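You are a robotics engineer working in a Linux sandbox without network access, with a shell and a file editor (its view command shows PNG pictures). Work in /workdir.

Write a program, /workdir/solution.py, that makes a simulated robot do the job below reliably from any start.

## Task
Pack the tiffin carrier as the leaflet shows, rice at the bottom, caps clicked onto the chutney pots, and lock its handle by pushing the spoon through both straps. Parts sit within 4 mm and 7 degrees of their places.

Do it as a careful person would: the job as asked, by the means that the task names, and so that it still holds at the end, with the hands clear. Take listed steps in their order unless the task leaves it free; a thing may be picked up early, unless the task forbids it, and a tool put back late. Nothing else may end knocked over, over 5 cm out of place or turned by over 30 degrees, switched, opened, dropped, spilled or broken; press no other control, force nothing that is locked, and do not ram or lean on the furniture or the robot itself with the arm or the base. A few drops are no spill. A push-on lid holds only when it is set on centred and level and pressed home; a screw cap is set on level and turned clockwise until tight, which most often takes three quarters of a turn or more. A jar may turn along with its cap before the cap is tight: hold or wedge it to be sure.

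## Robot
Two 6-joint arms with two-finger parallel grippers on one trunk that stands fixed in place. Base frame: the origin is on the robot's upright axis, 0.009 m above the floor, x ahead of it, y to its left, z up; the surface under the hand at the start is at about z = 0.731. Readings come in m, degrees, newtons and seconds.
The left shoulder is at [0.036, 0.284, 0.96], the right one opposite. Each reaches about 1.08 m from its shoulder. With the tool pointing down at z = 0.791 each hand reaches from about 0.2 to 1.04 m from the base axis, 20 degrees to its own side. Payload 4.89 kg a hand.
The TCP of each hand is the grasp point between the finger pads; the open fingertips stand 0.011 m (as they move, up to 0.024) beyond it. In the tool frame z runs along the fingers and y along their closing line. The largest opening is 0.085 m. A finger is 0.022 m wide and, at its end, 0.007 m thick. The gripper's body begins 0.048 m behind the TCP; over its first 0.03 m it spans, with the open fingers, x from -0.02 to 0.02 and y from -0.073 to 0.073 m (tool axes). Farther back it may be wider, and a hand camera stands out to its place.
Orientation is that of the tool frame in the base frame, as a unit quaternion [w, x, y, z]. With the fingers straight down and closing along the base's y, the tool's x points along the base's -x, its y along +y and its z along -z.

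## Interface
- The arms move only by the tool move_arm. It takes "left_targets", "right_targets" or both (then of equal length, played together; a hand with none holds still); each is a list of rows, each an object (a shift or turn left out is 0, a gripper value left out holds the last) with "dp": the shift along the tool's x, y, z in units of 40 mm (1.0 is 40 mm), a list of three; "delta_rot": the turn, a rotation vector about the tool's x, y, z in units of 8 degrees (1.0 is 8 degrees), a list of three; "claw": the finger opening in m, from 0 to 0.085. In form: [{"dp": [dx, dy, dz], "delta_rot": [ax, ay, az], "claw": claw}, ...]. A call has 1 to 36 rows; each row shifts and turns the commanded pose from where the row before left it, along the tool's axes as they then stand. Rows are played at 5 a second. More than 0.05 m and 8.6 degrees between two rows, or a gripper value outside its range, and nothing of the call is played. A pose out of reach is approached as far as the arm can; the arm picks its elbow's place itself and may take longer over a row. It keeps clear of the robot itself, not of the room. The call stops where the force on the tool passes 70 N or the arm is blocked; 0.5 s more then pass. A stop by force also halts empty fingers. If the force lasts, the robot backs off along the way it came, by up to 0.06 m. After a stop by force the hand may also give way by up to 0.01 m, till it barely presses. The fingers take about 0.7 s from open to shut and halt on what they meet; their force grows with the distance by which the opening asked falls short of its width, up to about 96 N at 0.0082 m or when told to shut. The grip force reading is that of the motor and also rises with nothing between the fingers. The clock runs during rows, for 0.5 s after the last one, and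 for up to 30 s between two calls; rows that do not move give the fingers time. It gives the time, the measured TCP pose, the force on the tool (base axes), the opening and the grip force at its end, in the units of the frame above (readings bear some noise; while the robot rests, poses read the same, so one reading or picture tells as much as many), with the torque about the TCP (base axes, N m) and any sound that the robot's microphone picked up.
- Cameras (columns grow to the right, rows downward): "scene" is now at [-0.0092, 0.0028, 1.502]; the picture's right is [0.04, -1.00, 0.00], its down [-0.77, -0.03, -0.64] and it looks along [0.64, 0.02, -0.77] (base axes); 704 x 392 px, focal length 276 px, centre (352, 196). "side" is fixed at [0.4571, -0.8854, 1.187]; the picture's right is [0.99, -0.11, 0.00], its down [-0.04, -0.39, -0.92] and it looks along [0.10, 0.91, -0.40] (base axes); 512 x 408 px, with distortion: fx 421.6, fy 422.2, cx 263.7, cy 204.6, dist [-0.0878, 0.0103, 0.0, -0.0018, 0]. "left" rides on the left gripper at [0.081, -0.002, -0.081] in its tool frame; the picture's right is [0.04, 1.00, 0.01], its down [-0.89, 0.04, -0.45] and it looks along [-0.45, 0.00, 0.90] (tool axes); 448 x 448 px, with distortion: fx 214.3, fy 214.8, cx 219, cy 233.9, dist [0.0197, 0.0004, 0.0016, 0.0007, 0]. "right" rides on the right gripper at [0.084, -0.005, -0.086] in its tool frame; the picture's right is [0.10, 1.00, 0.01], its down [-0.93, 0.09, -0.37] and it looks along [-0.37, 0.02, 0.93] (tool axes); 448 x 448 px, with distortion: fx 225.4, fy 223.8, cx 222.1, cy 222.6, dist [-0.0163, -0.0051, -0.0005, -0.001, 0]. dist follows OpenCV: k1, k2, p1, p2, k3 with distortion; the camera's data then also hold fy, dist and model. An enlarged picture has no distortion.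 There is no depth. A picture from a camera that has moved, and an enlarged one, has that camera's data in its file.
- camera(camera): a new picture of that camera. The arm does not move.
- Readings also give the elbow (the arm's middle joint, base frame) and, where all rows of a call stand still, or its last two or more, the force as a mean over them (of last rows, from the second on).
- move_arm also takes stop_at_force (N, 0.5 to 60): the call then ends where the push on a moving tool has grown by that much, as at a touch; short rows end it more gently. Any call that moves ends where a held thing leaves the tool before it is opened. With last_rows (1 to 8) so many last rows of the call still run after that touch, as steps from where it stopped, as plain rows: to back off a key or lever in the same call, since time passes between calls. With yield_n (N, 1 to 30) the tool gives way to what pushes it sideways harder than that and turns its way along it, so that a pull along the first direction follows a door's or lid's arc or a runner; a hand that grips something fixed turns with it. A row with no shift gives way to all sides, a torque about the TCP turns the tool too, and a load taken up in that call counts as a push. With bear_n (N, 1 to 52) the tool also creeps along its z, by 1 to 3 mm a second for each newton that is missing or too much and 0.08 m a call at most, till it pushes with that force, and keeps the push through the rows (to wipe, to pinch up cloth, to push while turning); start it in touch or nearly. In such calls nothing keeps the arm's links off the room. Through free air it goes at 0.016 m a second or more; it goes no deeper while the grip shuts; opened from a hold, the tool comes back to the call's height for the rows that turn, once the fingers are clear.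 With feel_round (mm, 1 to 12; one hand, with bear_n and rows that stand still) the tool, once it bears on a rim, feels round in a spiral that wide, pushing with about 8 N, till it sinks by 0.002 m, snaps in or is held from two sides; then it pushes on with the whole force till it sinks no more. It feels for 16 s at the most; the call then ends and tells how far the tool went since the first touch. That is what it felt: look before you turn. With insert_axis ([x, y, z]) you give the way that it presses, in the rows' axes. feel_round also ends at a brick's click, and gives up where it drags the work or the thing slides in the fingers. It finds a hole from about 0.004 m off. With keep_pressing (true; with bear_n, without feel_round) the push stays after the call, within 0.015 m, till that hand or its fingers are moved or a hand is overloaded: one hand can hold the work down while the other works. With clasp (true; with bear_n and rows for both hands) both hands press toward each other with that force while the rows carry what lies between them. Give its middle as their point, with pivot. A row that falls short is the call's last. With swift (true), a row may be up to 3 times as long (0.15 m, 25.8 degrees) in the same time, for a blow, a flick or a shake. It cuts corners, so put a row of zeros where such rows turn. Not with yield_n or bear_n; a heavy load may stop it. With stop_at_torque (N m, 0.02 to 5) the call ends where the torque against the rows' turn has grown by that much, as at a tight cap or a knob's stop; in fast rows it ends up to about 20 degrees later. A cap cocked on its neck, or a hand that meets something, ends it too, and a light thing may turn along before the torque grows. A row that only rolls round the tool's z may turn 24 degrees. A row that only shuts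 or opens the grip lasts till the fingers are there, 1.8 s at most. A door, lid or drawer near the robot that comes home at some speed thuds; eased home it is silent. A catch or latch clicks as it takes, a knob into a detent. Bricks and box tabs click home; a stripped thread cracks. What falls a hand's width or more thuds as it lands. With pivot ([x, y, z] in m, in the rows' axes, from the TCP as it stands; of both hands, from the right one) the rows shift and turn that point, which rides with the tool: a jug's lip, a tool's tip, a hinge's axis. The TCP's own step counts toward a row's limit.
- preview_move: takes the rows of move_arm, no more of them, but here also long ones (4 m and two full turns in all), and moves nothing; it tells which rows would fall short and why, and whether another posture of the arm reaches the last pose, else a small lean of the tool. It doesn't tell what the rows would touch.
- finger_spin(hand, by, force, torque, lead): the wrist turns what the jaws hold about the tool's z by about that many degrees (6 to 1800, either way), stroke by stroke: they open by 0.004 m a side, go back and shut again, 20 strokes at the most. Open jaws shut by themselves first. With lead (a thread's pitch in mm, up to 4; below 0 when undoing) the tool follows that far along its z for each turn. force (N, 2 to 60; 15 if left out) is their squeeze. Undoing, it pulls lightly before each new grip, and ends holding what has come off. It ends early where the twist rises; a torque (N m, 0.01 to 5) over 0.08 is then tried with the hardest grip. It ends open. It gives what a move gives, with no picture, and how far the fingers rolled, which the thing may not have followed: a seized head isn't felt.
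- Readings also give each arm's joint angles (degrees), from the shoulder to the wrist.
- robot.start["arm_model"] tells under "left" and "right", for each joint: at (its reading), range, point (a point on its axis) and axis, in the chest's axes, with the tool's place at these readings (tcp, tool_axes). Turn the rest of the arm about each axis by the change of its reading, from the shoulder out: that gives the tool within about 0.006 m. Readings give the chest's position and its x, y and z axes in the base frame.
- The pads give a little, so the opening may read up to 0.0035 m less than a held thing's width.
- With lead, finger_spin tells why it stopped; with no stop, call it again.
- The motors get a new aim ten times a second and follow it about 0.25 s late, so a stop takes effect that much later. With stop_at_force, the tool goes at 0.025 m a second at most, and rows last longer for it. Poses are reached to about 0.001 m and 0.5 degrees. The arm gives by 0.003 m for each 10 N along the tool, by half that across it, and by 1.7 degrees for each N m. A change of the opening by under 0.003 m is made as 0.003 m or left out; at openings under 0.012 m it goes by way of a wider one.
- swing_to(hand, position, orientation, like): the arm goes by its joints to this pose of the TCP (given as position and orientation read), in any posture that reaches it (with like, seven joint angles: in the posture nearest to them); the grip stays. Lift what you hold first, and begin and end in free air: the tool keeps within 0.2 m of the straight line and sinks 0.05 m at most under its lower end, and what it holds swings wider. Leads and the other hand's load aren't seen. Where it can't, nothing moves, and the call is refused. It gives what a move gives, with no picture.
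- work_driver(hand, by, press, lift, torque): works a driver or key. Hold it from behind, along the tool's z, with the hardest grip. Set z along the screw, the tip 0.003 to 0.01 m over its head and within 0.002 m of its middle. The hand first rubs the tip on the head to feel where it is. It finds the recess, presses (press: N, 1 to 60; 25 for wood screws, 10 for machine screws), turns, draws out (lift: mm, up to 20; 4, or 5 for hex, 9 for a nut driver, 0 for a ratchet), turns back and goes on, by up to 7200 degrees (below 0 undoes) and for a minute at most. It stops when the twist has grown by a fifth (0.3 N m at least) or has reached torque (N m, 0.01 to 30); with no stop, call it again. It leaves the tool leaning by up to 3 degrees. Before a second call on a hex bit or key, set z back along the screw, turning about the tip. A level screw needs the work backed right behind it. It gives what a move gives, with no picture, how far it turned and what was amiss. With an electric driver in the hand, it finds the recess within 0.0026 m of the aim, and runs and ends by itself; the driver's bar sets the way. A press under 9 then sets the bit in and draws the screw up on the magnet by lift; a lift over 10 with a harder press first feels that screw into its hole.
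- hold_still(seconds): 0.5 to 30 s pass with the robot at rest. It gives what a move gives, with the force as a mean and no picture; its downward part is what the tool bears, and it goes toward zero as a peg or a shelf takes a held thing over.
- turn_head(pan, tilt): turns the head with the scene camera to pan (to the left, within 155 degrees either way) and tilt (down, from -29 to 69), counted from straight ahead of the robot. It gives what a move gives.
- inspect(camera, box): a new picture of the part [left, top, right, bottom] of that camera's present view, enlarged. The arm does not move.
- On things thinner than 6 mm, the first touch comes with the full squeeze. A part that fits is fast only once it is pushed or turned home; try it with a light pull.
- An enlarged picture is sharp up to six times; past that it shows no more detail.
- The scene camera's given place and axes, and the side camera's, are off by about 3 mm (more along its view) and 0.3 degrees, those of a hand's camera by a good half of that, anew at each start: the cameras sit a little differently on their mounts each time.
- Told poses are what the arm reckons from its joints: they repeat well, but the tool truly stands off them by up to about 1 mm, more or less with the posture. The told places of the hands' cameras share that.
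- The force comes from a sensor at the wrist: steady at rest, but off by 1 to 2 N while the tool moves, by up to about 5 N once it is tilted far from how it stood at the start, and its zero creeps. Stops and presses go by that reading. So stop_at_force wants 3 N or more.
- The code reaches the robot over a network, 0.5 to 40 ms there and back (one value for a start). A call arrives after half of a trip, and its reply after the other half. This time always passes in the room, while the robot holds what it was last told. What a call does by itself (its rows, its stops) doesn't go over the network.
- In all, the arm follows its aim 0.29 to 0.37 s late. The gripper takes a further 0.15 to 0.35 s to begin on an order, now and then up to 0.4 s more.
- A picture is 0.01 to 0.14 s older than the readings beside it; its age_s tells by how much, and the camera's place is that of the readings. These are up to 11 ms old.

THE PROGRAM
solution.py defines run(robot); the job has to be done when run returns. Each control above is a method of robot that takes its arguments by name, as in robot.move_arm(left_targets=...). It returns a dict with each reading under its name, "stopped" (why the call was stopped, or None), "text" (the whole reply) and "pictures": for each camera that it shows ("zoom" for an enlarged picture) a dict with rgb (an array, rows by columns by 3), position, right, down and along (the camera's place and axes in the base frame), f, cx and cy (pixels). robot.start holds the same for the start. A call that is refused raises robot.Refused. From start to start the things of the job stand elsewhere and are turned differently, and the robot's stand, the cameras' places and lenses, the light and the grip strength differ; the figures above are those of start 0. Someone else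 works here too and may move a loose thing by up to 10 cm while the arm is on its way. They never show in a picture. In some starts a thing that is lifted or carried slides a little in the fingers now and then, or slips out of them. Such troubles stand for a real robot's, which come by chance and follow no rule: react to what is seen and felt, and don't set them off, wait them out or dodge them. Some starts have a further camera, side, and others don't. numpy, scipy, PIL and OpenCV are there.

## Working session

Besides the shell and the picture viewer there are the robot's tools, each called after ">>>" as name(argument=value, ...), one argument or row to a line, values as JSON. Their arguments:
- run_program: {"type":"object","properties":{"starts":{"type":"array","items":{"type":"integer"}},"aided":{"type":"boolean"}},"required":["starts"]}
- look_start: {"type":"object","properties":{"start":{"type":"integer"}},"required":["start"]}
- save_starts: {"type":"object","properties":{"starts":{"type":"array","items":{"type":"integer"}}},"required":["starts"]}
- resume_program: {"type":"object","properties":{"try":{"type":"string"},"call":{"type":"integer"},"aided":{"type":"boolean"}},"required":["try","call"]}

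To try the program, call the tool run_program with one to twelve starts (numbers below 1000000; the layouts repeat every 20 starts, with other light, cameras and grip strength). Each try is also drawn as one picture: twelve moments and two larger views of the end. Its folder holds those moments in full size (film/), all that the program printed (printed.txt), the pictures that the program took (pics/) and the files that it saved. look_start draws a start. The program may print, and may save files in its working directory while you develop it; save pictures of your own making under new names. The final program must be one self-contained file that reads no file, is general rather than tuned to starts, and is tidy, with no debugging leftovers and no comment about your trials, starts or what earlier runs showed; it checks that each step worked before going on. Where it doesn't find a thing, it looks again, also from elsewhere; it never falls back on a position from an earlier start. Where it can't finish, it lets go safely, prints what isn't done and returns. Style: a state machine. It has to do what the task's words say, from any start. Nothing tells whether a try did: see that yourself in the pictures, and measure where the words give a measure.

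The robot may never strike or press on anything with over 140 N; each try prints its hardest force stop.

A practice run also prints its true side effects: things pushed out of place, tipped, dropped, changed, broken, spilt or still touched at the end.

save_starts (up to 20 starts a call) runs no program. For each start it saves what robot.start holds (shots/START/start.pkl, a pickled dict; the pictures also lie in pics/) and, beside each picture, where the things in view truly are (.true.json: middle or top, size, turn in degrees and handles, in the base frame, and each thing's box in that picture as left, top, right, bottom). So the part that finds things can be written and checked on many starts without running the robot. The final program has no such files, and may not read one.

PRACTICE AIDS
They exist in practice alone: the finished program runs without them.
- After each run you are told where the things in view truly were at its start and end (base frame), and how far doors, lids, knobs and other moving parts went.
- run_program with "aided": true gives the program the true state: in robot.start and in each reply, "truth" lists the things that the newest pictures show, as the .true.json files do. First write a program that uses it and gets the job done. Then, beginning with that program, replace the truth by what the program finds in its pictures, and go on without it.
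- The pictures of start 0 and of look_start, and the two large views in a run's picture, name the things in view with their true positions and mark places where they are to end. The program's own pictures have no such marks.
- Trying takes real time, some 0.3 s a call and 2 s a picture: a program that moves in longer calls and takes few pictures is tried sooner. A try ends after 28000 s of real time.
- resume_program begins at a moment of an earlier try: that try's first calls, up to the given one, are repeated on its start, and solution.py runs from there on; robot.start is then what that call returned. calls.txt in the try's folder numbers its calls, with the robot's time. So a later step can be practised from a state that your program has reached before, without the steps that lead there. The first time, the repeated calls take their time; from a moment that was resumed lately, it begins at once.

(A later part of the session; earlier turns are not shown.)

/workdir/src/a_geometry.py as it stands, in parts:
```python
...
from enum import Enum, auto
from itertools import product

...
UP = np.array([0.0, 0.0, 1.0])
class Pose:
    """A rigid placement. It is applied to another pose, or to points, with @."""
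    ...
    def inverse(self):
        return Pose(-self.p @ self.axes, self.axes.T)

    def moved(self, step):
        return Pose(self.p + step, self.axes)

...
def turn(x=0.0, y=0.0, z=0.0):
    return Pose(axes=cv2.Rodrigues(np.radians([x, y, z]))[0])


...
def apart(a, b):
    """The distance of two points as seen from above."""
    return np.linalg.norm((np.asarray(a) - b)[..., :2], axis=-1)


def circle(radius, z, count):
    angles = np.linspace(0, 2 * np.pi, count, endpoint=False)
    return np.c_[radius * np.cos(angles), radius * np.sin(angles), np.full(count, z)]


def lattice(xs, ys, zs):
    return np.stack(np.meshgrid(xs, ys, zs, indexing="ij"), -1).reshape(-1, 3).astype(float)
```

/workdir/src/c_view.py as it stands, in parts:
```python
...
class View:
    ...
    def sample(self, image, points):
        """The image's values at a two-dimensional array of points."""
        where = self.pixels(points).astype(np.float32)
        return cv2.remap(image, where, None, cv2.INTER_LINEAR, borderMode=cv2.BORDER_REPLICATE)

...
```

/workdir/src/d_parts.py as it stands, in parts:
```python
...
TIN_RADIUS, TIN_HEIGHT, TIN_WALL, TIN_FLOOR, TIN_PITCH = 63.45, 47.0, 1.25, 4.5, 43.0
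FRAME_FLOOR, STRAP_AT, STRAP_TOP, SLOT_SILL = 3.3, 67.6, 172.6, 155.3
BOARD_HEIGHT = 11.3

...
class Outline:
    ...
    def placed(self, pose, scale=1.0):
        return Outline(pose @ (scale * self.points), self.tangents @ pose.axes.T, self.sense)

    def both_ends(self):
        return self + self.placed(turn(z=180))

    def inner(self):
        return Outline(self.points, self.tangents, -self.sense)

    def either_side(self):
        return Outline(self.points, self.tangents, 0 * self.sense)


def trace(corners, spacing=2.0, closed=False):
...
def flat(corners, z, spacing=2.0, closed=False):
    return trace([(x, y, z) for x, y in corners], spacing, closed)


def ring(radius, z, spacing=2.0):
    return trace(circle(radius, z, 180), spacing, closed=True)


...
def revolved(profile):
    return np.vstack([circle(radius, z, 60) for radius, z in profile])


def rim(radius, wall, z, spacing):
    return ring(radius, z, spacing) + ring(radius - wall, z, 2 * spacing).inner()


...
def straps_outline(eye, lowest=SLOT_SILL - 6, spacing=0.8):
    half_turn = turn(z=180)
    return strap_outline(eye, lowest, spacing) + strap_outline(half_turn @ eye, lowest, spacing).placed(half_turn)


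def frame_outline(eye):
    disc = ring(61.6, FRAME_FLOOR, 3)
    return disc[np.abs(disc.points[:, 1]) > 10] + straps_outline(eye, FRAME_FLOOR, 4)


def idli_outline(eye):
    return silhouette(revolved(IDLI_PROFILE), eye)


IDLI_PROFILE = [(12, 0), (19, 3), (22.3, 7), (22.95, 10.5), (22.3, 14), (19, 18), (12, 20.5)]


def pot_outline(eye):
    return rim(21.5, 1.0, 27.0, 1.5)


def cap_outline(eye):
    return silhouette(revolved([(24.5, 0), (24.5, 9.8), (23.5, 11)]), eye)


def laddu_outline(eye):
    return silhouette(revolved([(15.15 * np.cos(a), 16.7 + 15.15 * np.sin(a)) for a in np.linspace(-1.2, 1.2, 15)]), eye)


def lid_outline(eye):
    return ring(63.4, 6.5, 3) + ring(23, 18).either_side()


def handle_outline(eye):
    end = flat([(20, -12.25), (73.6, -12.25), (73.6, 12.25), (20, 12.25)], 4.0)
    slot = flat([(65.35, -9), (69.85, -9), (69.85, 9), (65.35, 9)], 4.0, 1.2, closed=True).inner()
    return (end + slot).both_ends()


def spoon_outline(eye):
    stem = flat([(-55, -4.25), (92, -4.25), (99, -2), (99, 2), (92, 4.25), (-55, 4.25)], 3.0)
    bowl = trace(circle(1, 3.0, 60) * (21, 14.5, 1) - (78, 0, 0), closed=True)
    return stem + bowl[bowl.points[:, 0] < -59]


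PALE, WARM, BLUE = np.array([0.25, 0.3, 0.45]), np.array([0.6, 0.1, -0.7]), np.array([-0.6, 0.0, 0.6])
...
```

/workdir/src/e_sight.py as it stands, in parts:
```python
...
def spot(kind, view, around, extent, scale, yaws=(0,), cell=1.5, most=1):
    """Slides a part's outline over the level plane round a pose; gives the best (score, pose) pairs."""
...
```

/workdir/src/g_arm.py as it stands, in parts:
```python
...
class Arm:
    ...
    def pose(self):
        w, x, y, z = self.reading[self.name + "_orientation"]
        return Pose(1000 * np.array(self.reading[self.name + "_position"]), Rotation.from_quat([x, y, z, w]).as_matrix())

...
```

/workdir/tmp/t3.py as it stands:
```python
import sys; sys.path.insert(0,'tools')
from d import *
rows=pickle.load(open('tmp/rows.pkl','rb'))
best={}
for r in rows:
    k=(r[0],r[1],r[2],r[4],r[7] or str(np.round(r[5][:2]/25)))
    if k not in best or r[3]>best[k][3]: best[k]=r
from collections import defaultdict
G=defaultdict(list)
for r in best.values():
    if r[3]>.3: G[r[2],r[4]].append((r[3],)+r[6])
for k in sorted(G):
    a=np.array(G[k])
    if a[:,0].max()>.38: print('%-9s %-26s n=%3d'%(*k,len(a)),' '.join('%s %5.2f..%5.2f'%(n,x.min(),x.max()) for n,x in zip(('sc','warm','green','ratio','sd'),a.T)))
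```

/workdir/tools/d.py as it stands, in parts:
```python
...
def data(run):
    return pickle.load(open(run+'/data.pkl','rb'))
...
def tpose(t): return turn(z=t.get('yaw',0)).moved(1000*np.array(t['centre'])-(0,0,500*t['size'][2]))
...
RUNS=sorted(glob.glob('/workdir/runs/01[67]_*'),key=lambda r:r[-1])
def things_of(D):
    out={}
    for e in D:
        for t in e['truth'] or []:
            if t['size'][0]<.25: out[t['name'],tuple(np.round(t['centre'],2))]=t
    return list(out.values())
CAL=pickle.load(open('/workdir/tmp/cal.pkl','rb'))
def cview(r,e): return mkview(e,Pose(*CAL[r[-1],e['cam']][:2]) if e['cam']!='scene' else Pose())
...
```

View /workdir/tmp/a.png

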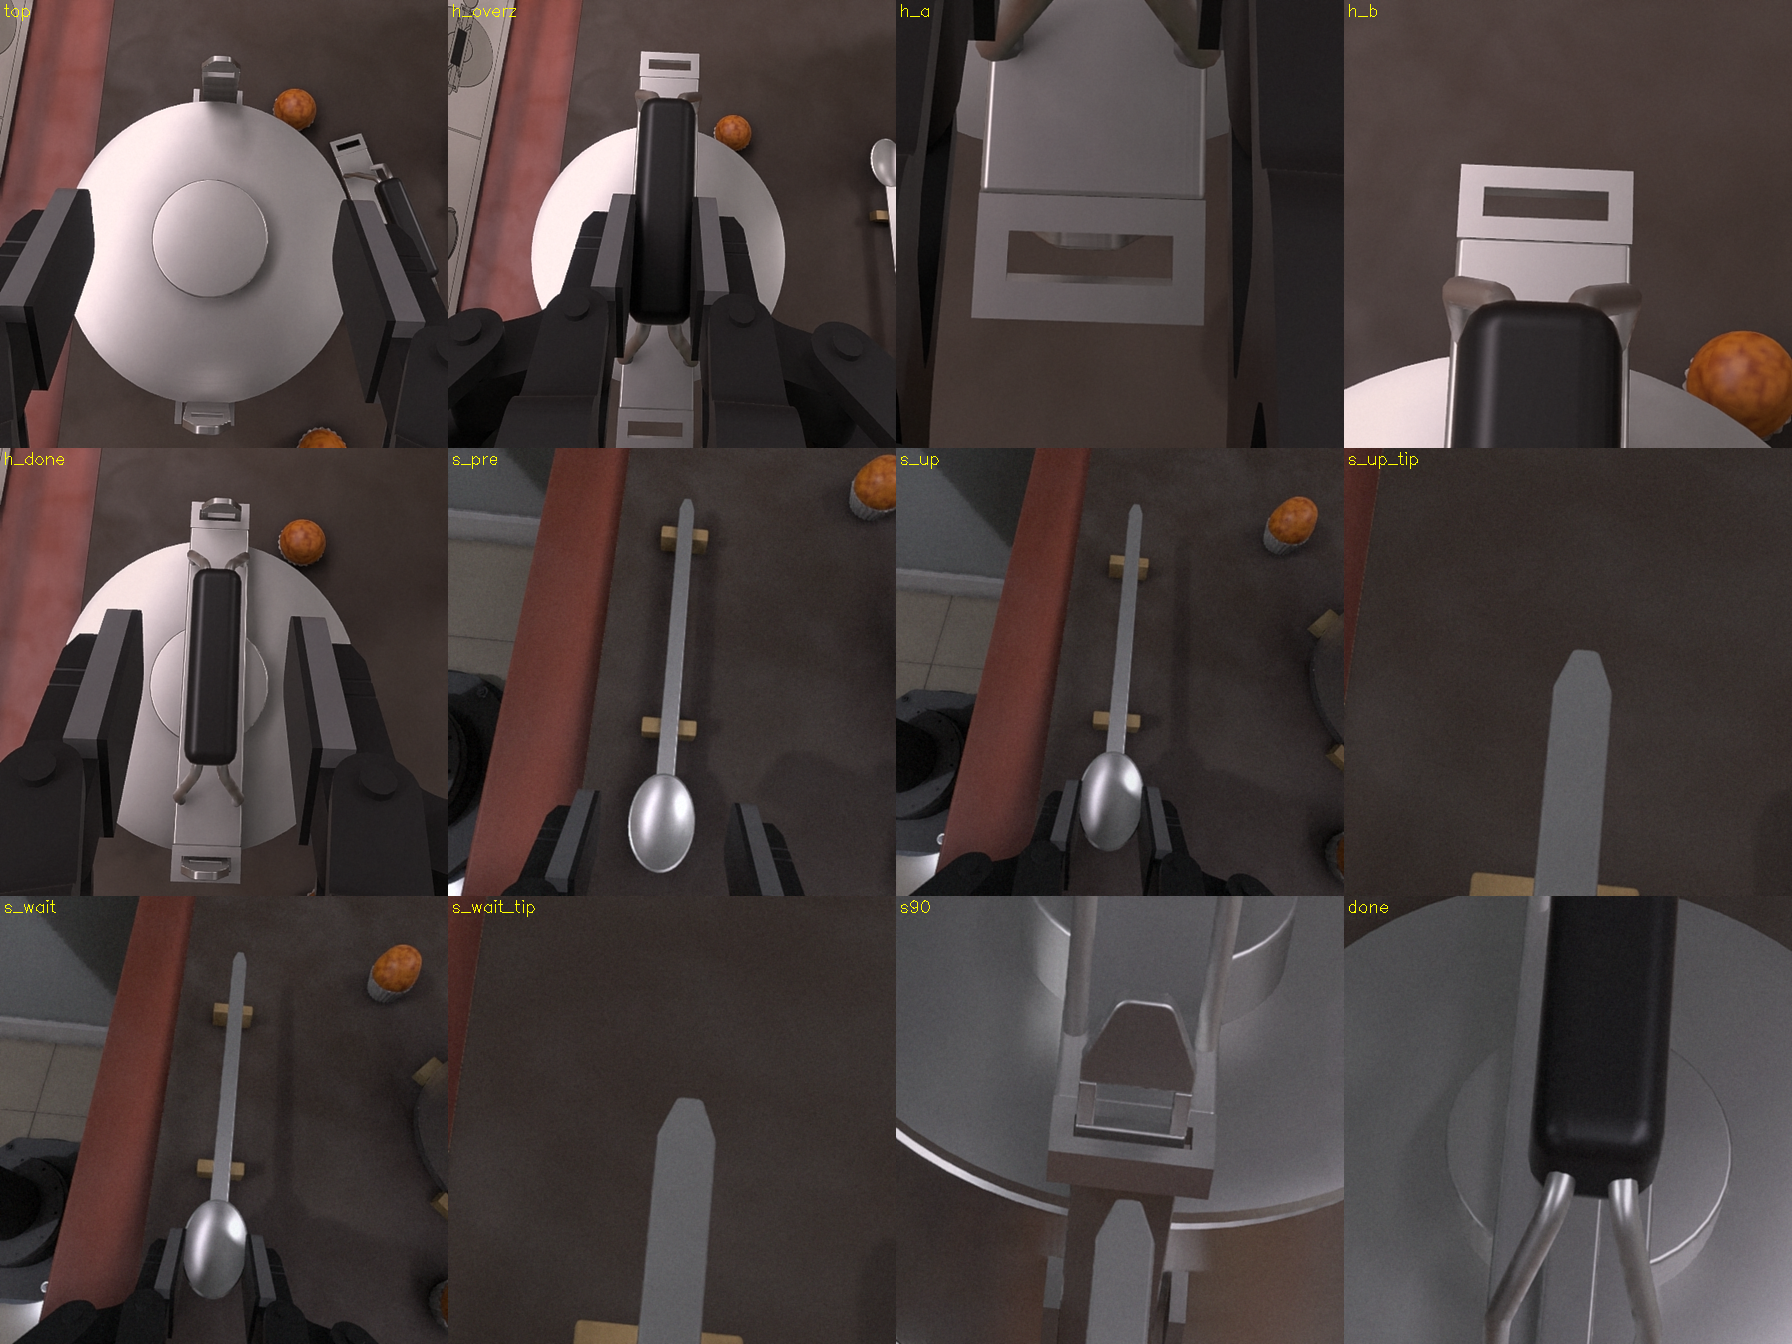

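View /workdir/start0/pics/000_side.png

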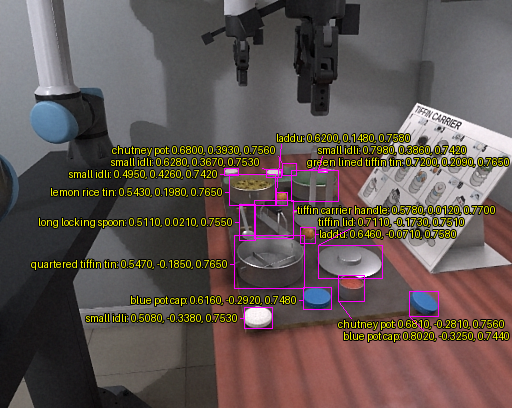

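```bash
cd /workdir && python - <<'E'
s=open('src/d_parts.py').read()
i=s.index('def frame_outline')
s=s[:i]+'''def frame_outline(eye):
    disc = ring(61.6, FRAME_FLOOR, 3)
    chock = flat([(64, -9.5), (72, -9.5), (72, 9.5), (64, 9.5)], 5.7)
    chocks = (chock.placed(turn(z=45)) + chock.placed(turn(z=-45))).both_ends()
    return disc[np.abs(disc.points[:, 1]) > 10] + chocks + straps_outline(eye, FRAME_FLOOR, 4)


def leaflet_outline(eye):
    return trace([(40, 203, 50), (0, 203, -8), (0, -203, -8), (40, -203, 50)], 4)


IDLI_BODY = revolved([(15, 0), (20, 2.3), (22.2, 5.5), (22.95, 11.5), (22.4, 13.5), (20.5, 16), (16.5, 18.7), (9, 21)])
CAP_BODY = revolved([(24.4, 0), (24.4, 9.8), (23.4, 11)])
LADDU_BALL = revolved([(14.6, 11.8), (15.4, 15), (15, 18.5), (11.7, 26.6), (7.5, 30.7), (3, 32)])


def pot_outline(eye):
    return rim(21.6, 1.0, POT_HEIGHT, 1.5)


def lid_outline(eye):
    return ring(64, 5.5, 3) + ring(23, LID_HEIGHT).either_side()


def handle_outline(eye):
    end = flat([(20, -12.25), (73.6, -12.25), (73.6, 12.25), (20, 12.25)], 4.0)
    slot = flat([(65.35, -9), (69.85, -9), (69.85, 9), (65.35, 9)], 4.0, 1.2, closed=True).inner()
    return (end + slot).both_ends()


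def spoon_outline(eye):
    stem = flat([(-55, -4.25), (92, -4.25), (99, -2), (99, 2), (92, 4.25), (-55, 4.25)], 4.2)
    bowl = trace(circle(1, 3.0, 60) * (21, 14.5, 1) - (78, 0, 0), closed=True)
    return stem + bowl[bowl.points[:, 0] < -59]


def span(low, high, spacing=6.0):
    return np.linspace(low, high, int((high - low) / spacing) + 2)


def disc(radius, z):
    points = lattice(span(-radius, radius), span(-radius, radius), z)
    return np.r_[points[apart(points, 0) < radius], ring(radius, z, 4).points]


def tin_solid(filling):
    rings = [(TIN_RADIUS - TIN_WALL / 2, z) for z in span(5, TIN_HEIGHT, 10)]
    return np.vstack([disc(60, filling)] + [ring(radius, z, 4).points for radius, z in rings] +
                     [lattice((-74, -69, 69, 74), (-12, 12), (28, 37))])


FRAME_SOLID = np.r_[disc(72, 5.7), lattice((-69, -66.2, 66.2, 69), span(-8.25, 8.25), span(0, STRAP_TOP))]
LEAFLET_SOLID = turn(y=-56).moved((-10, 0, -10)) @ lattice(span(0, 320, 10), span(-213, 213, 10), 0)
HANDLE_SOLID = np.vstack([lattice(span(-x, x), (-y, y), z)
                          for x, y, z in ((73.6, 12.3, 5), (46, 12, 18), (39, 10, 32), (31, 8, 44), (31, 8, 55))])
SPOON_SOLID = np.r_[spoon_outline(UP).points, lattice((-34, 76), span(-15, 15), 2)]
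BOARD_SOLID = lattice(span(-375, 375), span(-95, 224), 0)

PALE, WARM, BLUE = np.array([0.25, 0.3, 0.45]), np.array([0.6, 0.1, -0.7]), np.array([-0.6, 0.0, 0.6])


@dataclass(eq=False)
class Kind:
    """What the parts of one sort have in common."""
    name: str
    outline: callable           # its edges as seen from a point
    solid: np.ndarray           # points on its surface, for keeping clear of it
    radius: float
    level: float                # the height of its outline
    period: int = 0             # the turn after which it looks the same, 0 if it is round
    yaws: range = range(1)      # the turns to try when spotting it
    tint: np.ndarray = field(default_factory=lambda: PALE)

    def seen(self, pose, scale, eye):
        return self.outline(pose.inverse() @ eye / scale).placed(pose, scale)


LEAFLET = Kind("leaflet", leaflet_outline, LEAFLET_SOLID, 205, 0, 360, range(-24, 25, 2))
FRAME = Kind("frame", frame_outline, FRAME_SOLID, 72, FRAME_FLOOR, 180, range(60, 121, 3))
STRAPS = Kind("straps", straps_outline, FRAME_SOLID, 72, SLOT_SILL, 180)
RICE_TIN = Kind("rice tin", tin_outline, tin_solid(32.6), 74, TIN_HEIGHT, 180)
QUARTERED_TIN = Kind("quartered tin", tin_outline, tin_solid(DIVIDER_TOP), 74, TIN_HEIGHT, 180)
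GREEN_TIN = Kind("green tin", tin_outline, tin_solid(LINER_TOP), 74, TIN_HEIGHT, 180)
LID = Kind("lid", lid_outline, np.r_[disc(64, 6.5), disc(40, 9.5), disc(23, LID_HEIGHT)], 64, 5.5)
HANDLE = Kind("handle", handle_outline, HANDLE_SOLID, 75, 4, 180, range(0, 180, 4))
SPOON = Kind("spoon", spoon_outline, SPOON_SOLID, 99, 4, 360, range(0, 360, 3))
CAP = Kind("cap", partial(silhouette, CAP_BODY), CAP_BODY, 24.5, 5.5, tint=BLUE)
POT = Kind("pot", pot_outline, revolved([(21.5, z) for z in (3, 11, 19, POT_HEIGHT)]), 21.5, POT_HEIGHT)
IDLI = Kind("idli", partial(silhouette, IDLI_BODY), IDLI_BODY, 23, 10.5)
LADDU = Kind("laddu", partial(silhouette, LADDU_BALL), LADDU_BALL, 16, 18, tint=WARM)
TINS = RICE_TIN, QUARTERED_TIN, GREEN_TIN
'''
s=s.replace("BOARD_HEIGHT = 11.3","BOARD_HEIGHT, DIVIDER_TOP, LINER_TOP, POT_HEIGHT, LID_HEIGHT = 11.3, 14.0, 12.5, 27.0, 18.0")
s=s.replace('''    disc = ring(61.6, FRAME_FLOOR, 3)''','''    floor = ring(61.6, FRAME_FLOOR, 3)''').replace("return disc[np.abs(disc.points[:, 1]) > 10]","return floor[np.abs(floor.points[:, 1]) > 10]")
open('src/d_parts.py','w').write(s)
s=open('src/a_geometry.py').read()
s=s.replace("from itertools import product","from functools import partial\nfrom itertools import product")
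open('src/a_geometry.py','w').write(s)
E
cat > tmp/t2.py <<'E'
import sys; sys.path.insert(0,'tools')
from d import *
import time
rows=[]
def colour(kind,v,pose,s):
    pts=np.array([circle(kind.radius*k,kind.level,48) for k in (.2,.4,.5,.6,1.25)]); t=v.sample(v.tones,pose@(pts*s))
    a=t[:4]/t[:4].mean(2,keepdims=True); b=t[:4].mean(2)
    return np.median(a@(1,0,-1)),np.percentile(a[...,1]-np.maximum(a[...,0],a[...,2]),75),b.mean()/np.median(t[4]),b.std()/b.mean(),np.abs(np.diff(b[2:],2)).mean()/b.mean()*10
t0=time.time()
for r in RUNS:
    D,_=data(r); T=things_of(D); s=CAL[r[-1],'left'][2]; z=tpose([t for t in T if 'rice' in t['name']][0]).p[2]
    if len(sys.argv)>1: s=1.035; z=748
    T.append([e['thing'] for e in D if e['tag']=='frame'][0])
    for e in D:
        if e['tag'] not in('scene','sweep')[:1 if len(sys.argv)>1 else 2]: continue
        v=cview(r,e); h,w=v.rgb.shape[:2]; d=v.pose.axes@np.r_[(np.array([w/2,h/2 if w>h else h/3])-v.middle)/v.focal,1]; c=v.pose.p+d*(z-v.pose.p[2])/d[2]
        for K in (LEAFLET,RICE_TIN,FRAME,LID,IDLI,POT,CAP,LADDU,HANDLE,SPOON):
            for sc,p in spot(K,v,Pose(c+(0,0,10*(K is SPOON))),(190,230),s,K.yaws,2.5 if len(K.yaws)>1 else 1.5,most=6):
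                near=[t for t in T if apart(tpose(t).p,p.p)<max(18,t['size'][1]*120)]; ins=[t for t in T if apart(tpose(t).p,p.p)<t['size'][1]*500+25]
                rows.append((r[-1],e['tag'],K.name,sc,near[0]['name'] if near else ('in ' +ins[0]['name'] if ins else '-'),p.p,colour(K,v,p,s),str(near[0]['centre']) if near else ''))
print(time.time()-t0)
pickle.dump(rows,open('tmp/rows.pkl','wb'))
E
sed -i "s/'ratio','sd')/'ratio','sd','rough')/" tmp/t3.py; python tmp/t2.py && python tmp/t3.py
```

```text
78.62423372268677
cap       -                          n= 12 sc  0.30.. 0.44 warm -0.00.. 0.15 green -0.08.. 0.18 ratio  0.98.. 1.18 sd  0.02.. 0.08 rough  0.06.. 0.29
cap       blue pot cap               n= 32 sc  0.63.. 0.97 warm -0.53..-0.26 green -0.29..-0.11 ratio  1.11.. 1.53 sd  0.00.. 0.09 rough  0.01.. 0.14
cap       in blue pot cap            n=  1 sc  0.47.. 0.47 warm -0.42..-0.42 green -0.25..-0.25 ratio  1.24.. 1.24 sd  0.01.. 0.01 rough  0.03.. 0.03
cap       small idli                 n= 37 sc  0.31.. 0.75 warm -0.02.. 0.09 green -0.04.. 0.03 ratio  1.45.. 1.98 sd  0.00.. 0.14 rough  0.02.. 0.17
frame     -                          n= 98 sc  0.30.. 0.45 warm -0.03.. 0.35 green -0.27.. 0.26 ratio  0.99.. 1.29 sd  0.03.. 0.27 rough  0.07.. 1.36
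frame     frame                      n=  7 sc  0.94.. 0.95 warm -0.03.. 0.05 green -0.04.. 0.03 ratio  1.60.. 1.76 sd  0.01.. 0.02 rough  0.03.. 0.06
frame     green lined tiffin tin     n=  9 sc  0.32.. 0.45 warm -0.02.. 0.05 green  0.09.. 0.19 ratio  1.19.. 1.66 sd  0.12.. 0.24 rough  0.68.. 1.65
frame     in frame                   n=  5 sc  0.31.. 0.93 warm -0.03.. 0.06 green -0.04.. 0.01 ratio  1.23.. 1.72 sd  0.02.. 0.32 rough  0.06.. 1.42
frame     in green lined tiffin tin  n= 23 sc  0.30.. 0.40 warm -0.02.. 0.11 green -0.07.. 0.25 ratio  1.00.. 1.50 sd  0.15.. 0.28 rough  0.48.. 1.53
frame     in lemon rice tin          n= 10 sc  0.30.. 0.40 warm  0.37.. 0.44 green -0.12..-0.06 ratio  1.10.. 1.31 sd  0.07.. 0.11 rough  0.67.. 1.38
frame     in long locking spoon      n=  8 sc  0.32.. 0.39 warm  0.04.. 0.13 green -0.07.. 0.01 ratio  1.05.. 1.13 sd  0.15.. 0.37 rough  0.83.. 1.92
frame     in quartered tiffin tin    n= 40 sc  0.30.. 0.50 warm -0.04.. 0.29 green -0.11.. 0.14 ratio  1.01.. 1.84 sd  0.06.. 0.39 rough  0.30.. 1.32
frame     in tiffin lid              n= 14 sc  0.31.. 0.39 warm -0.01.. 0.05 green -0.04.. 0.03 ratio  1.22.. 1.60 sd  0.12.. 0.26 rough  0.25.. 1.12
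frame     lemon rice tin             n= 13 sc  0.31.. 0.48 warm  0.36.. 0.56 green -0.12..-0.01 ratio  1.07.. 1.29 sd  0.07.. 0.13 rough  0.75.. 1.50
frame     quartered tiffin tin       n= 13 sc  0.36.. 0.67 warm -0.05.. 0.05 green -0.03.. 0.04 ratio  1.28.. 1.80 sd  0.05.. 0.24 rough  0.24.. 1.19
frame     tiffin lid                 n= 16 sc  0.58.. 0.71 warm -0.03.. 0.05 green -0.04.. 0.04 ratio  1.46.. 1.74 sd  0.01.. 0.09 rough  0.02.. 0.08
handle    -                          n=310 sc  0.42.. 0.79 warm -0.03.. 0.43 green -0.30.. 0.21 ratio  0.81.. 1.32 sd  0.03.. 0.28 rough  0.12.. 1.60
handle    chutney pot                n=  1 sc  0.49.. 0.49 warm  0.14.. 0.14 green -0.06..-0.06 ratio  0.97.. 0.97 sd  0.11.. 0.11 rough  0.33.. 0.33
handle    green lined tiffin tin     n=  4 sc  0.47.. 0.53 warm -0.02.. 0.03 green  0.13.. 0.22 ratio  1.23.. 1.50 sd  0.13.. 0.17 rough  0.75.. 1.13
handle    in blue pot cap            n=  2 sc  0.46.. 0.48 warm  0.29.. 0.42 green -0.18..-0.09 ratio  1.00.. 1.01 sd  0.06.. 0.07 rough  0.30.. 0.35
handle    in chutney pot             n=  1 sc  0.51.. 0.51 warm  0.07.. 0.07 green  0.17.. 0.17 ratio  1.04.. 1.04 sd  0.20.. 0.20 rough  0.73.. 0.73
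handle    in frame                   n=  8 sc  0.48.. 0.75 warm -0.02.. 0.30 green -0.09..-0.01 ratio  0.84.. 1.28 sd  0.09.. 0.24 rough  0.41.. 1.24
handle    in green lined tiffin tin  n= 21 sc  0.47.. 0.71 warm -0.01.. 0.17 green -0.06.. 0.20 ratio  0.94.. 1.20 sd  0.16.. 0.36 rough  0.88.. 1.83
handle    in laddu                   n=  1 sc  0.49.. 0.49 warm  0.14.. 0.14 green -0.04..-0.04 ratio  1.03.. 1.03 sd  0.16.. 0.16 rough  1.34.. 1.34
handle    in lemon rice tin          n= 11 sc  0.47.. 0.60 warm  0.08.. 0.44 green -0.07.. 0.14 ratio  0.91.. 1.13 sd  0.12.. 0.29 rough  1.27.. 2.69
handle    in long locking spoon      n= 16 sc  0.61.. 0.79 warm  0.04.. 0.13 green -0.08..-0.02 ratio  1.00.. 1.16 sd  0.18.. 0.26 rough  0.75.. 1.47
handle    in quartered tiffin tin    n= 28 sc  0.42.. 0.72 warm -0.02.. 0.13 green -0.05.. 0.22 ratio  0.83.. 1.79 sd  0.10.. 0.35 rough  0.35.. 1.89
handle    in small idli              n=  7 sc  0.44.. 0.54 warm  0.02.. 0.33 green -0.08.. 0.28 ratio  1.04.. 1.16 sd  0.13.. 0.24 rough  0.56.. 1.60
handle    in tiffin carrier handle   n=  9 sc  0.48.. 0.70 warm -0.00.. 0.10 green -0.02.. 0.00 ratio  1.11.. 1.24 sd  0.16.. 0.37 rough  0.85.. 2.47
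handle    in tiffin lid              n= 10 sc  0.42.. 0.59 warm  0.00.. 0.31 green -0.05.. 0.11 ratio  0.94.. 1.26 sd  0.11.. 0.33 rough  0.43.. 1.29
handle    quartered tiffin tin       n=  5 sc  0.50.. 0.62 warm -0.03.. 0.05 green -0.02.. 0.01 ratio  1.31.. 1.89 sd  0.08.. 0.11 rough  0.40.. 0.55
handle    tiffin carrier handle      n=  8 sc  0.89.. 0.97 warm -0.02.. 0.09 green -0.03.. 0.01 ratio  1.11.. 1.33 sd  0.30.. 0.35 rough  1.38.. 2.29
idli      -                          n= 91 sc  0.35.. 0.75 warm -0.04.. 0.35 green -0.29.. 0.17 ratio  0.99.. 1.58 sd  0.00.. 0.24 rough  0.01.. 0.71
idli      blue pot cap               n= 31 sc  0.43.. 0.97 warm -0.53..-0.27 green -0.29..-0.12 ratio  1.14.. 1.50 sd  0.00.. 0.03 rough  0.01.. 0.07
idli      chutney pot                n= 31 sc  0.43.. 0.96 warm  0.11.. 0.61 green -0.50.. 0.08 ratio  1.16.. 1.45 sd  0.01.. 0.14 rough  0.06.. 0.44
idli      green lined tiffin tin     n=  3 sc  0.44.. 0.71 warm  0.02.. 0.04 green -0.01.. 0.26 ratio  1.15.. 1.58 sd  0.07.. 0.14 rough  0.08.. 0.20
idli      in chutney pot             n=  5 sc  0.45.. 0.88 warm  0.28.. 0.54 green -0.36..-0.23 ratio  1.13.. 1.22 sd  0.04.. 0.11 rough  0.16.. 0.22
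idli      in frame                   n=  3 sc  0.38.. 0.50 warm -0.02.. 0.01 green -0.00.. 0.01 ratio  1.06.. 1.42 sd  0.01.. 0.22 rough  0.02.. 0.37
idli      in green lined tiffin tin  n= 42 sc  0.40.. 0.96 warm -0.03.. 0.13 green -0.07.. 0.21 ratio  1.13.. 1.84 sd  0.00.. 0.32 rough  0.00.. 0.60
idli      in lemon rice tin          n= 28 sc  0.37.. 0.52 warm  0.37.. 0.62 green -0.14..-0.01 ratio  0.95.. 1.22 sd  0.05.. 0.12 rough  0.21.. 1.18
idli      in quartered tiffin tin    n= 52 sc  0.41.. 0.85 warm -0.05.. 0.15 green -0.04.. 0.05 ratio  1.08.. 1.55 sd  0.00.. 0.38 rough  0.00.. 0.47
idli      in small idli              n=  1 sc  0.39.. 0.39 warm  0.08.. 0.08 green  0.13.. 0.13 ratio  1.38.. 1.38 sd  0.21.. 0.21 rough  0.30.. 0.30
idli      in tiffin carrier handle   n=  5 sc  0.41.. 0.47 warm  0.01.. 0.06 green -0.03.. 0.01 ratio  1.15.. 1.85 sd  0.12.. 0.35 rough  0.21.. 0.45
idli      in tiffin lid              n= 20 sc  0.33.. 0.52 warm -0.03.. 0.04 green -0.04.. 0.03 ratio  1.06.. 1.18 sd  0.00.. 0.05 rough  0.00.. 0.03
idli      laddu                      n=  1 sc  0.40.. 0.40 warm  0.53.. 0.53 green -0.16..-0.16 ratio  1.19.. 1.19 sd  0.16.. 0.16 rough  0.57.. 0.57
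idli      lemon rice tin             n=  1 sc  0.45.. 0.45 warm  0.38.. 0.38 green -0.08..-0.08 ratio  0.97.. 0.97 sd  0.13.. 0.13 rough  0.87.. 0.87
idli      small idli                 n= 64 sc  0.58.. 0.99 warm -0.02.. 0.09 green -0.04.. 0.04 ratio  1.54.. 2.18 sd  0.00.. 0.07 rough  0.01.. 0.11
idli      tiffin lid                 n= 14 sc  0.43.. 0.81 warm -0.03.. 0.05 green -0.04.. 0.04 ratio  1.00.. 1.10 sd  0.01.. 0.05 rough  0.01.. 0.03
laddu     -                          n= 56 sc  0.30.. 0.52 warm  0.02.. 0.47 green -0.30.. 0.04 ratio  0.85.. 1.28 sd  0.00.. 0.18 rough  0.01.. 0.26
laddu     chutney pot                n= 31 sc  0.50.. 0.80 warm  0.26.. 0.64 green -0.50..-0.20 ratio  0.92.. 1.23 sd  0.01.. 0.04 rough  0.03.. 0.18
laddu     in frame                   n=  6 sc  0.33.. 0.45 warm  0.25.. 0.35 green -0.29..-0.13 ratio  1.04.. 1.14 sd  0.00.. 0.03 rough  0.01.. 0.03
laddu     in lemon rice tin          n=110 sc  0.31.. 0.58 warm  0.34.. 0.63 green -0.14..-0.01 ratio  0.75.. 1.27 sd  0.03.. 0.17 rough  0.09.. 1.03
laddu     laddu                      n= 29 sc  0.70.. 0.98 warm  0.43.. 0.97 green -0.30..-0.16 ratio  1.08.. 1.63 sd  0.06.. 0.15 rough  0.05.. 0.19
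leaflet   -                          n=370 sc  0.30.. 0.96 warm  0.00.. 0.47 green -0.31.. 0.21 ratio  0.73.. 1.29 sd  0.04.. 0.32 rough  0.38.. 3.21
leaflet   blue pot cap               n=  2 sc  0.38.. 0.52 warm  0.06.. 0.32 green -0.08..-0.05 ratio  0.98.. 1.04 sd  0.17.. 0.18 rough  1.25.. 2.01
leaflet   in blue pot cap            n=  4 sc  0.36.. 0.47 warm  0.07.. 0.37 green -0.16..-0.05 ratio  0.96.. 1.15 sd  0.07.. 0.17 rough  0.58.. 1.41
leaflet   in chutney pot             n=  6 sc  0.33.. 0.60 warm  0.05.. 0.31 green -0.06..-0.01 ratio  0.89.. 1.10 sd  0.15.. 0.29 rough  0.98.. 2.72
leaflet   in frame                   n=  7 sc  0.39.. 0.65 warm  0.02.. 0.11 green -0.03..-0.00 ratio  1.03.. 1.18 sd  0.17.. 0.29 rough  1.24.. 3.26
leaflet   in green lined tiffin tin  n= 10 sc  0.32.. 0.55 warm  0.02.. 0.11 green -0.03.. 0.13 ratio  0.84.. 1.15 sd  0.17.. 0.28 rough  1.16.. 2.20
leaflet   in laddu                   n=  1 sc  0.70.. 0.70 warm  0.12.. 0.12 green -0.05..-0.05 ratio  1.00.. 1.00 sd  0.15.. 0.15 rough  1.17.. 1.17
leaflet   in lemon rice tin          n=  2 sc  0.45.. 0.59 warm  0.12.. 0.25 green -0.05..-0.05 ratio  0.99.. 1.06 sd  0.11.. 0.16 rough  1.04.. 1.56
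leaflet   in quartered tiffin tin    n= 19 sc  0.40.. 0.63 warm  0.02.. 0.16 green -0.07.. 0.04 ratio  0.88.. 1.28 sd  0.21.. 0.34 rough  0.43.. 2.29
leaflet   in small idli              n= 13 sc  0.33.. 0.62 warm  0.08.. 0.34 green -0.28.. 0.26 ratio  0.91.. 1.10 sd  0.12.. 0.23 rough  0.69.. 1.66
leaflet   in tiffin lid              n=  8 sc  0.37.. 0.64 warm  0.06.. 0.08 green -0.02.. 0.00 ratio  1.03.. 1.19 sd  0.15.. 0.21 rough  0.81.. 1.28
leaflet   small idli                 n=  1 sc  0.39.. 0.39 warm  0.33.. 0.33 green -0.09..-0.09 ratio  1.06.. 1.06 sd  0.06.. 0.06 rough  0.78.. 0.78
lid       frame                      n=  8 sc  0.41.. 0.77 warm -0.03.. 0.05 green -0.04.. 0.03 ratio  1.53.. 1.79 sd  0.02.. 0.02 rough  0.03.. 0.05
lid       green lined tiffin tin     n=  9 sc  0.31.. 0.52 warm -0.02.. 0.05 green  0.10.. 0.23 ratio  1.10.. 1.75 sd  0.12.. 0.25 rough  0.72.. 1.64
lid       in frame                   n=  2 sc  0.31.. 0.38 warm -0.03.. 0.00 green -0.01.. 0.01 ratio  1.52.. 1.77 sd  0.02.. 0.12 rough  0.05.. 0.19
lid       in green lined tiffin tin  n=  9 sc  0.30.. 0.40 warm -0.02.. 0.11 green -0.06.. 0.24 ratio  1.03.. 1.45 sd  0.14.. 0.26 rough  0.47.. 1.26
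lid       in lemon rice tin          n=  5 sc  0.37.. 0.47 warm  0.38.. 0.48 green -0.11..-0.06 ratio  1.22.. 1.28 sd  0.08.. 0.10 rough  0.99.. 1.58
lid       in quartered tiffin tin    n= 17 sc  0.30.. 0.63 warm -0.02.. 0.07 green -0.03.. 0.04 ratio  1.31.. 1.72 sd  0.06.. 0.21 rough  0.30.. 0.82
lid       lemon rice tin             n= 14 sc  0.36.. 0.55 warm  0.37.. 0.60 green -0.12..-0.01 ratio  1.01.. 1.33 sd  0.07.. 0.14 rough  0.81.. 1.75
lid       quartered tiffin tin       n= 10 sc  0.33.. 0.75 warm -0.03.. 0.05 green -0.02.. 0.05 ratio  1.35.. 1.93 sd  0.05.. 0.20 rough  0.22.. 1.19
lid       tiffin lid                 n= 16 sc  0.94.. 0.99 warm -0.03.. 0.05 green -0.04.. 0.04 ratio  1.44.. 1.75 sd  0.01.. 0.09 rough  0.01.. 0.07
pot       -                          n= 67 sc  0.36.. 0.76 warm -0.04.. 0.35 green -0.29.. 0.17 ratio  1.00.. 1.63 sd  0.00.. 0.25 rough  0.01.. 0.79
pot       blue pot cap               n= 23 sc  0.69.. 0.97 warm -0.53..-0.26 green -0.27..-0.12 ratio  1.14.. 1.50 sd  0.01.. 0.03 rough  0.01.. 0.05
pot       chutney pot                n= 27 sc  0.49.. 0.91 warm  0.18.. 0.62 green -0.50..-0.10 ratio  1.14.. 1.45 sd  0.01.. 0.07 rough  0.04.. 0.31
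pot       green lined tiffin tin     n=  4 sc  0.47.. 0.80 warm -0.03.. 0.03 green -0.03.. 0.26 ratio  1.15.. 1.55 sd  0.02.. 0.16 rough  0.03.. 0.22
pot       in blue pot cap            n=  9 sc  0.67.. 0.92 warm -0.51..-0.34 green -0.29..-0.16 ratio  1.13.. 1.33 sd  0.00.. 0.06 rough  0.02.. 0.10
pot       in chutney pot             n=  3 sc  0.55.. 0.61 warm  0.05.. 0.26 green -0.08.. 0.08 ratio  1.19.. 1.34 sd  0.04.. 0.16 rough  0.09.. 0.46
pot       in frame                   n=  2 sc  0.49.. 0.50 warm -0.02.. 0.01 green -0.01..-0.00 ratio  1.10.. 1.20 sd  0.01.. 0.02 rough  0.01.. 0.03
pot       in green lined tiffin tin  n= 42 sc  0.42.. 0.98 warm -0.03.. 0.17 green -0.07.. 0.21 ratio  1.12.. 1.68 sd  0.00.. 0.32 rough  0.00.. 0.46
pot       in lemon rice tin          n= 21 sc  0.36.. 0.53 warm  0.17.. 0.59 green -0.13..-0.02 ratio  0.93.. 1.24 sd  0.02.. 0.11 rough  0.15.. 1.08
pot       in quartered tiffin tin    n= 52 sc  0.44.. 0.83 warm -0.05.. 0.06 green -0.04.. 0.05 ratio  1.07.. 1.53 sd  0.00.. 0.13 rough  0.00.. 0.12
pot       in small idli              n= 22 sc  0.43.. 0.98 warm -0.01.. 0.11 green -0.04.. 0.14 ratio  1.12.. 1.93 sd  0.01.. 0.22 rough  0.04.. 0.26
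pot       in tiffin carrier handle   n=  2 sc  0.51.. 0.56 warm -0.02..-0.01 green -0.00..-0.00 ratio  1.46.. 1.50 sd  0.17.. 0.17 rough  0.18.. 0.22
pot       in tiffin lid              n= 33 sc  0.42.. 0.55 warm -0.03.. 0.05 green -0.04.. 0.03 ratio  1.03.. 1.43 sd  0.00.. 0.04 rough  0.00.. 0.03
pot       laddu                      n=  3 sc  0.48.. 0.52 warm  0.44.. 0.55 green -0.26..-0.18 ratio  1.09.. 1.17 sd  0.12.. 0.19 rough  0.30.. 0.53
pot       quartered tiffin tin       n=  2 sc  0.67.. 0.72 warm -0.02.. 0.03 green -0.03..-0.02 ratio  1.21.. 1.31 sd  0.02.. 0.11 rough  0.03.. 0.05
pot       small idli                 n= 44 sc  0.89.. 0.99 warm -0.02.. 0.09 green -0.04.. 0.04 ratio  1.56.. 2.12 sd  0.00.. 0.06 rough  0.01.. 0.09
pot       tiffin lid                 n= 15 sc  0.49.. 0.74 warm -0.03.. 0.05 green -0.04.. 0.04 ratio  1.00.. 1.12 sd  0.01.. 0.05 rough  0.01.. 0.03
rice tin  green lined tiffin tin     n= 16 sc  0.44.. 0.75 warm -0.02.. 0.07 green  0.11.. 0.25 ratio  1.03.. 1.37 sd  0.17.. 0.31 rough  0.66.. 1.56
rice tin  in frame                   n=  8 sc  0.32.. 0.40 warm -0.03.. 0.04 green -0.04.. 0.03 ratio  1.48.. 1.77 sd  0.02.. 0.03 rough  0.03.. 0.06
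rice tin  in tiffin lid              n= 15 sc  0.31.. 0.71 warm -0.03.. 0.05 green -0.04.. 0.03 ratio  1.48.. 1.67 sd  0.05.. 0.10 rough  0.03.. 0.06
rice tin  lemon rice tin             n= 16 sc  0.42.. 0.73 warm  0.36.. 0.59 green -0.12..-0.01 ratio  1.04.. 1.29 sd  0.07.. 0.12 rough  0.90.. 2.03
rice tin  quartered tiffin tin       n= 16 sc  0.60.. 0.82 warm -0.04.. 0.07 green -0.03.. 0.04 ratio  1.31.. 1.82 sd  0.07.. 0.21 rough  0.38.. 0.85
spoon     -                          n=358 sc  0.33.. 0.78 warm -0.03.. 0.46 green -0.31.. 0.16 ratio  0.77.. 1.24 sd  0.03.. 0.30 rough  0.17.. 3.21
spoon     in blue pot cap            n=  2 sc  0.38.. 0.45 warm  0.14.. 0.20 green -0.10..-0.04 ratio  1.08.. 1.08 sd  0.06.. 0.13 rough  0.32.. 0.62
spoon     in chutney pot             n=  3 sc  0.54.. 0.57 warm  0.24.. 0.38 green -0.09..-0.06 ratio  0.89.. 0.98 sd  0.11.. 0.15 rough  0.72.. 0.92
spoon     in frame                   n=  3 sc  0.40.. 0.44 warm -0.00.. 0.10 green -0.06..-0.01 ratio  0.99.. 1.30 sd  0.23.. 0.27 rough  0.74.. 1.24
spoon     in green lined tiffin tin  n= 12 sc  0.39.. 0.51 warm -0.01.. 0.25 green -0.07.. 0.17 ratio  0.95.. 1.17 sd  0.15.. 0.33 rough  0.81.. 1.91
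spoon     in laddu                   n=  1 sc  0.47.. 0.47 warm  0.04.. 0.04 green -0.05..-0.05 ratio  0.96.. 0.96 sd  0.15.. 0.15 rough  1.16.. 1.16
spoon     in lemon rice tin          n= 13 sc  0.41.. 0.60 warm  0.05.. 0.31 green -0.08.. 0.07 ratio  0.93.. 1.14 sd  0.12.. 0.24 rough  0.84.. 1.87
spoon     in long locking spoon      n=  2 sc  0.70.. 0.73 warm  0.03.. 0.03 green -0.03..-0.02 ratio  1.06.. 1.10 sd  0.29.. 0.32 rough  2.12.. 2.68
spoon     in quartered tiffin tin    n= 10 sc  0.40.. 0.66 warm -0.02.. 0.25 green -0.09..-0.00 ratio  0.93.. 1.46 sd  0.21.. 0.31 rough  0.85.. 1.50
spoon     in small idli              n=  4 sc  0.39.. 0.50 warm  0.05.. 0.34 green -0.01.. 0.20 ratio  0.92.. 1.12 sd  0.21.. 0.24 rough  0.48.. 1.19
spoon     in tiffin carrier handle   n=  1 sc  0.48.. 0.48 warm  0.07.. 0.07 green -0.00..-0.00 ratio  1.15.. 1.15 sd  0.28.. 0.28 rough  1.83.. 1.83
spoon     laddu                      n=  1 sc  0.42.. 0.42 warm  0.04.. 0.04 green -0.02..-0.02 ratio  0.93.. 0.93 sd  0.18.. 0.18 rough  1.62.. 1.62
spoon     long locking spoon         n=  8 sc  0.97.. 0.99 warm  0.03.. 0.11 green -0.06.. 0.01 ratio  1.11.. 1.22 sd  0.20.. 0.37 rough  1.38.. 2.08
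```

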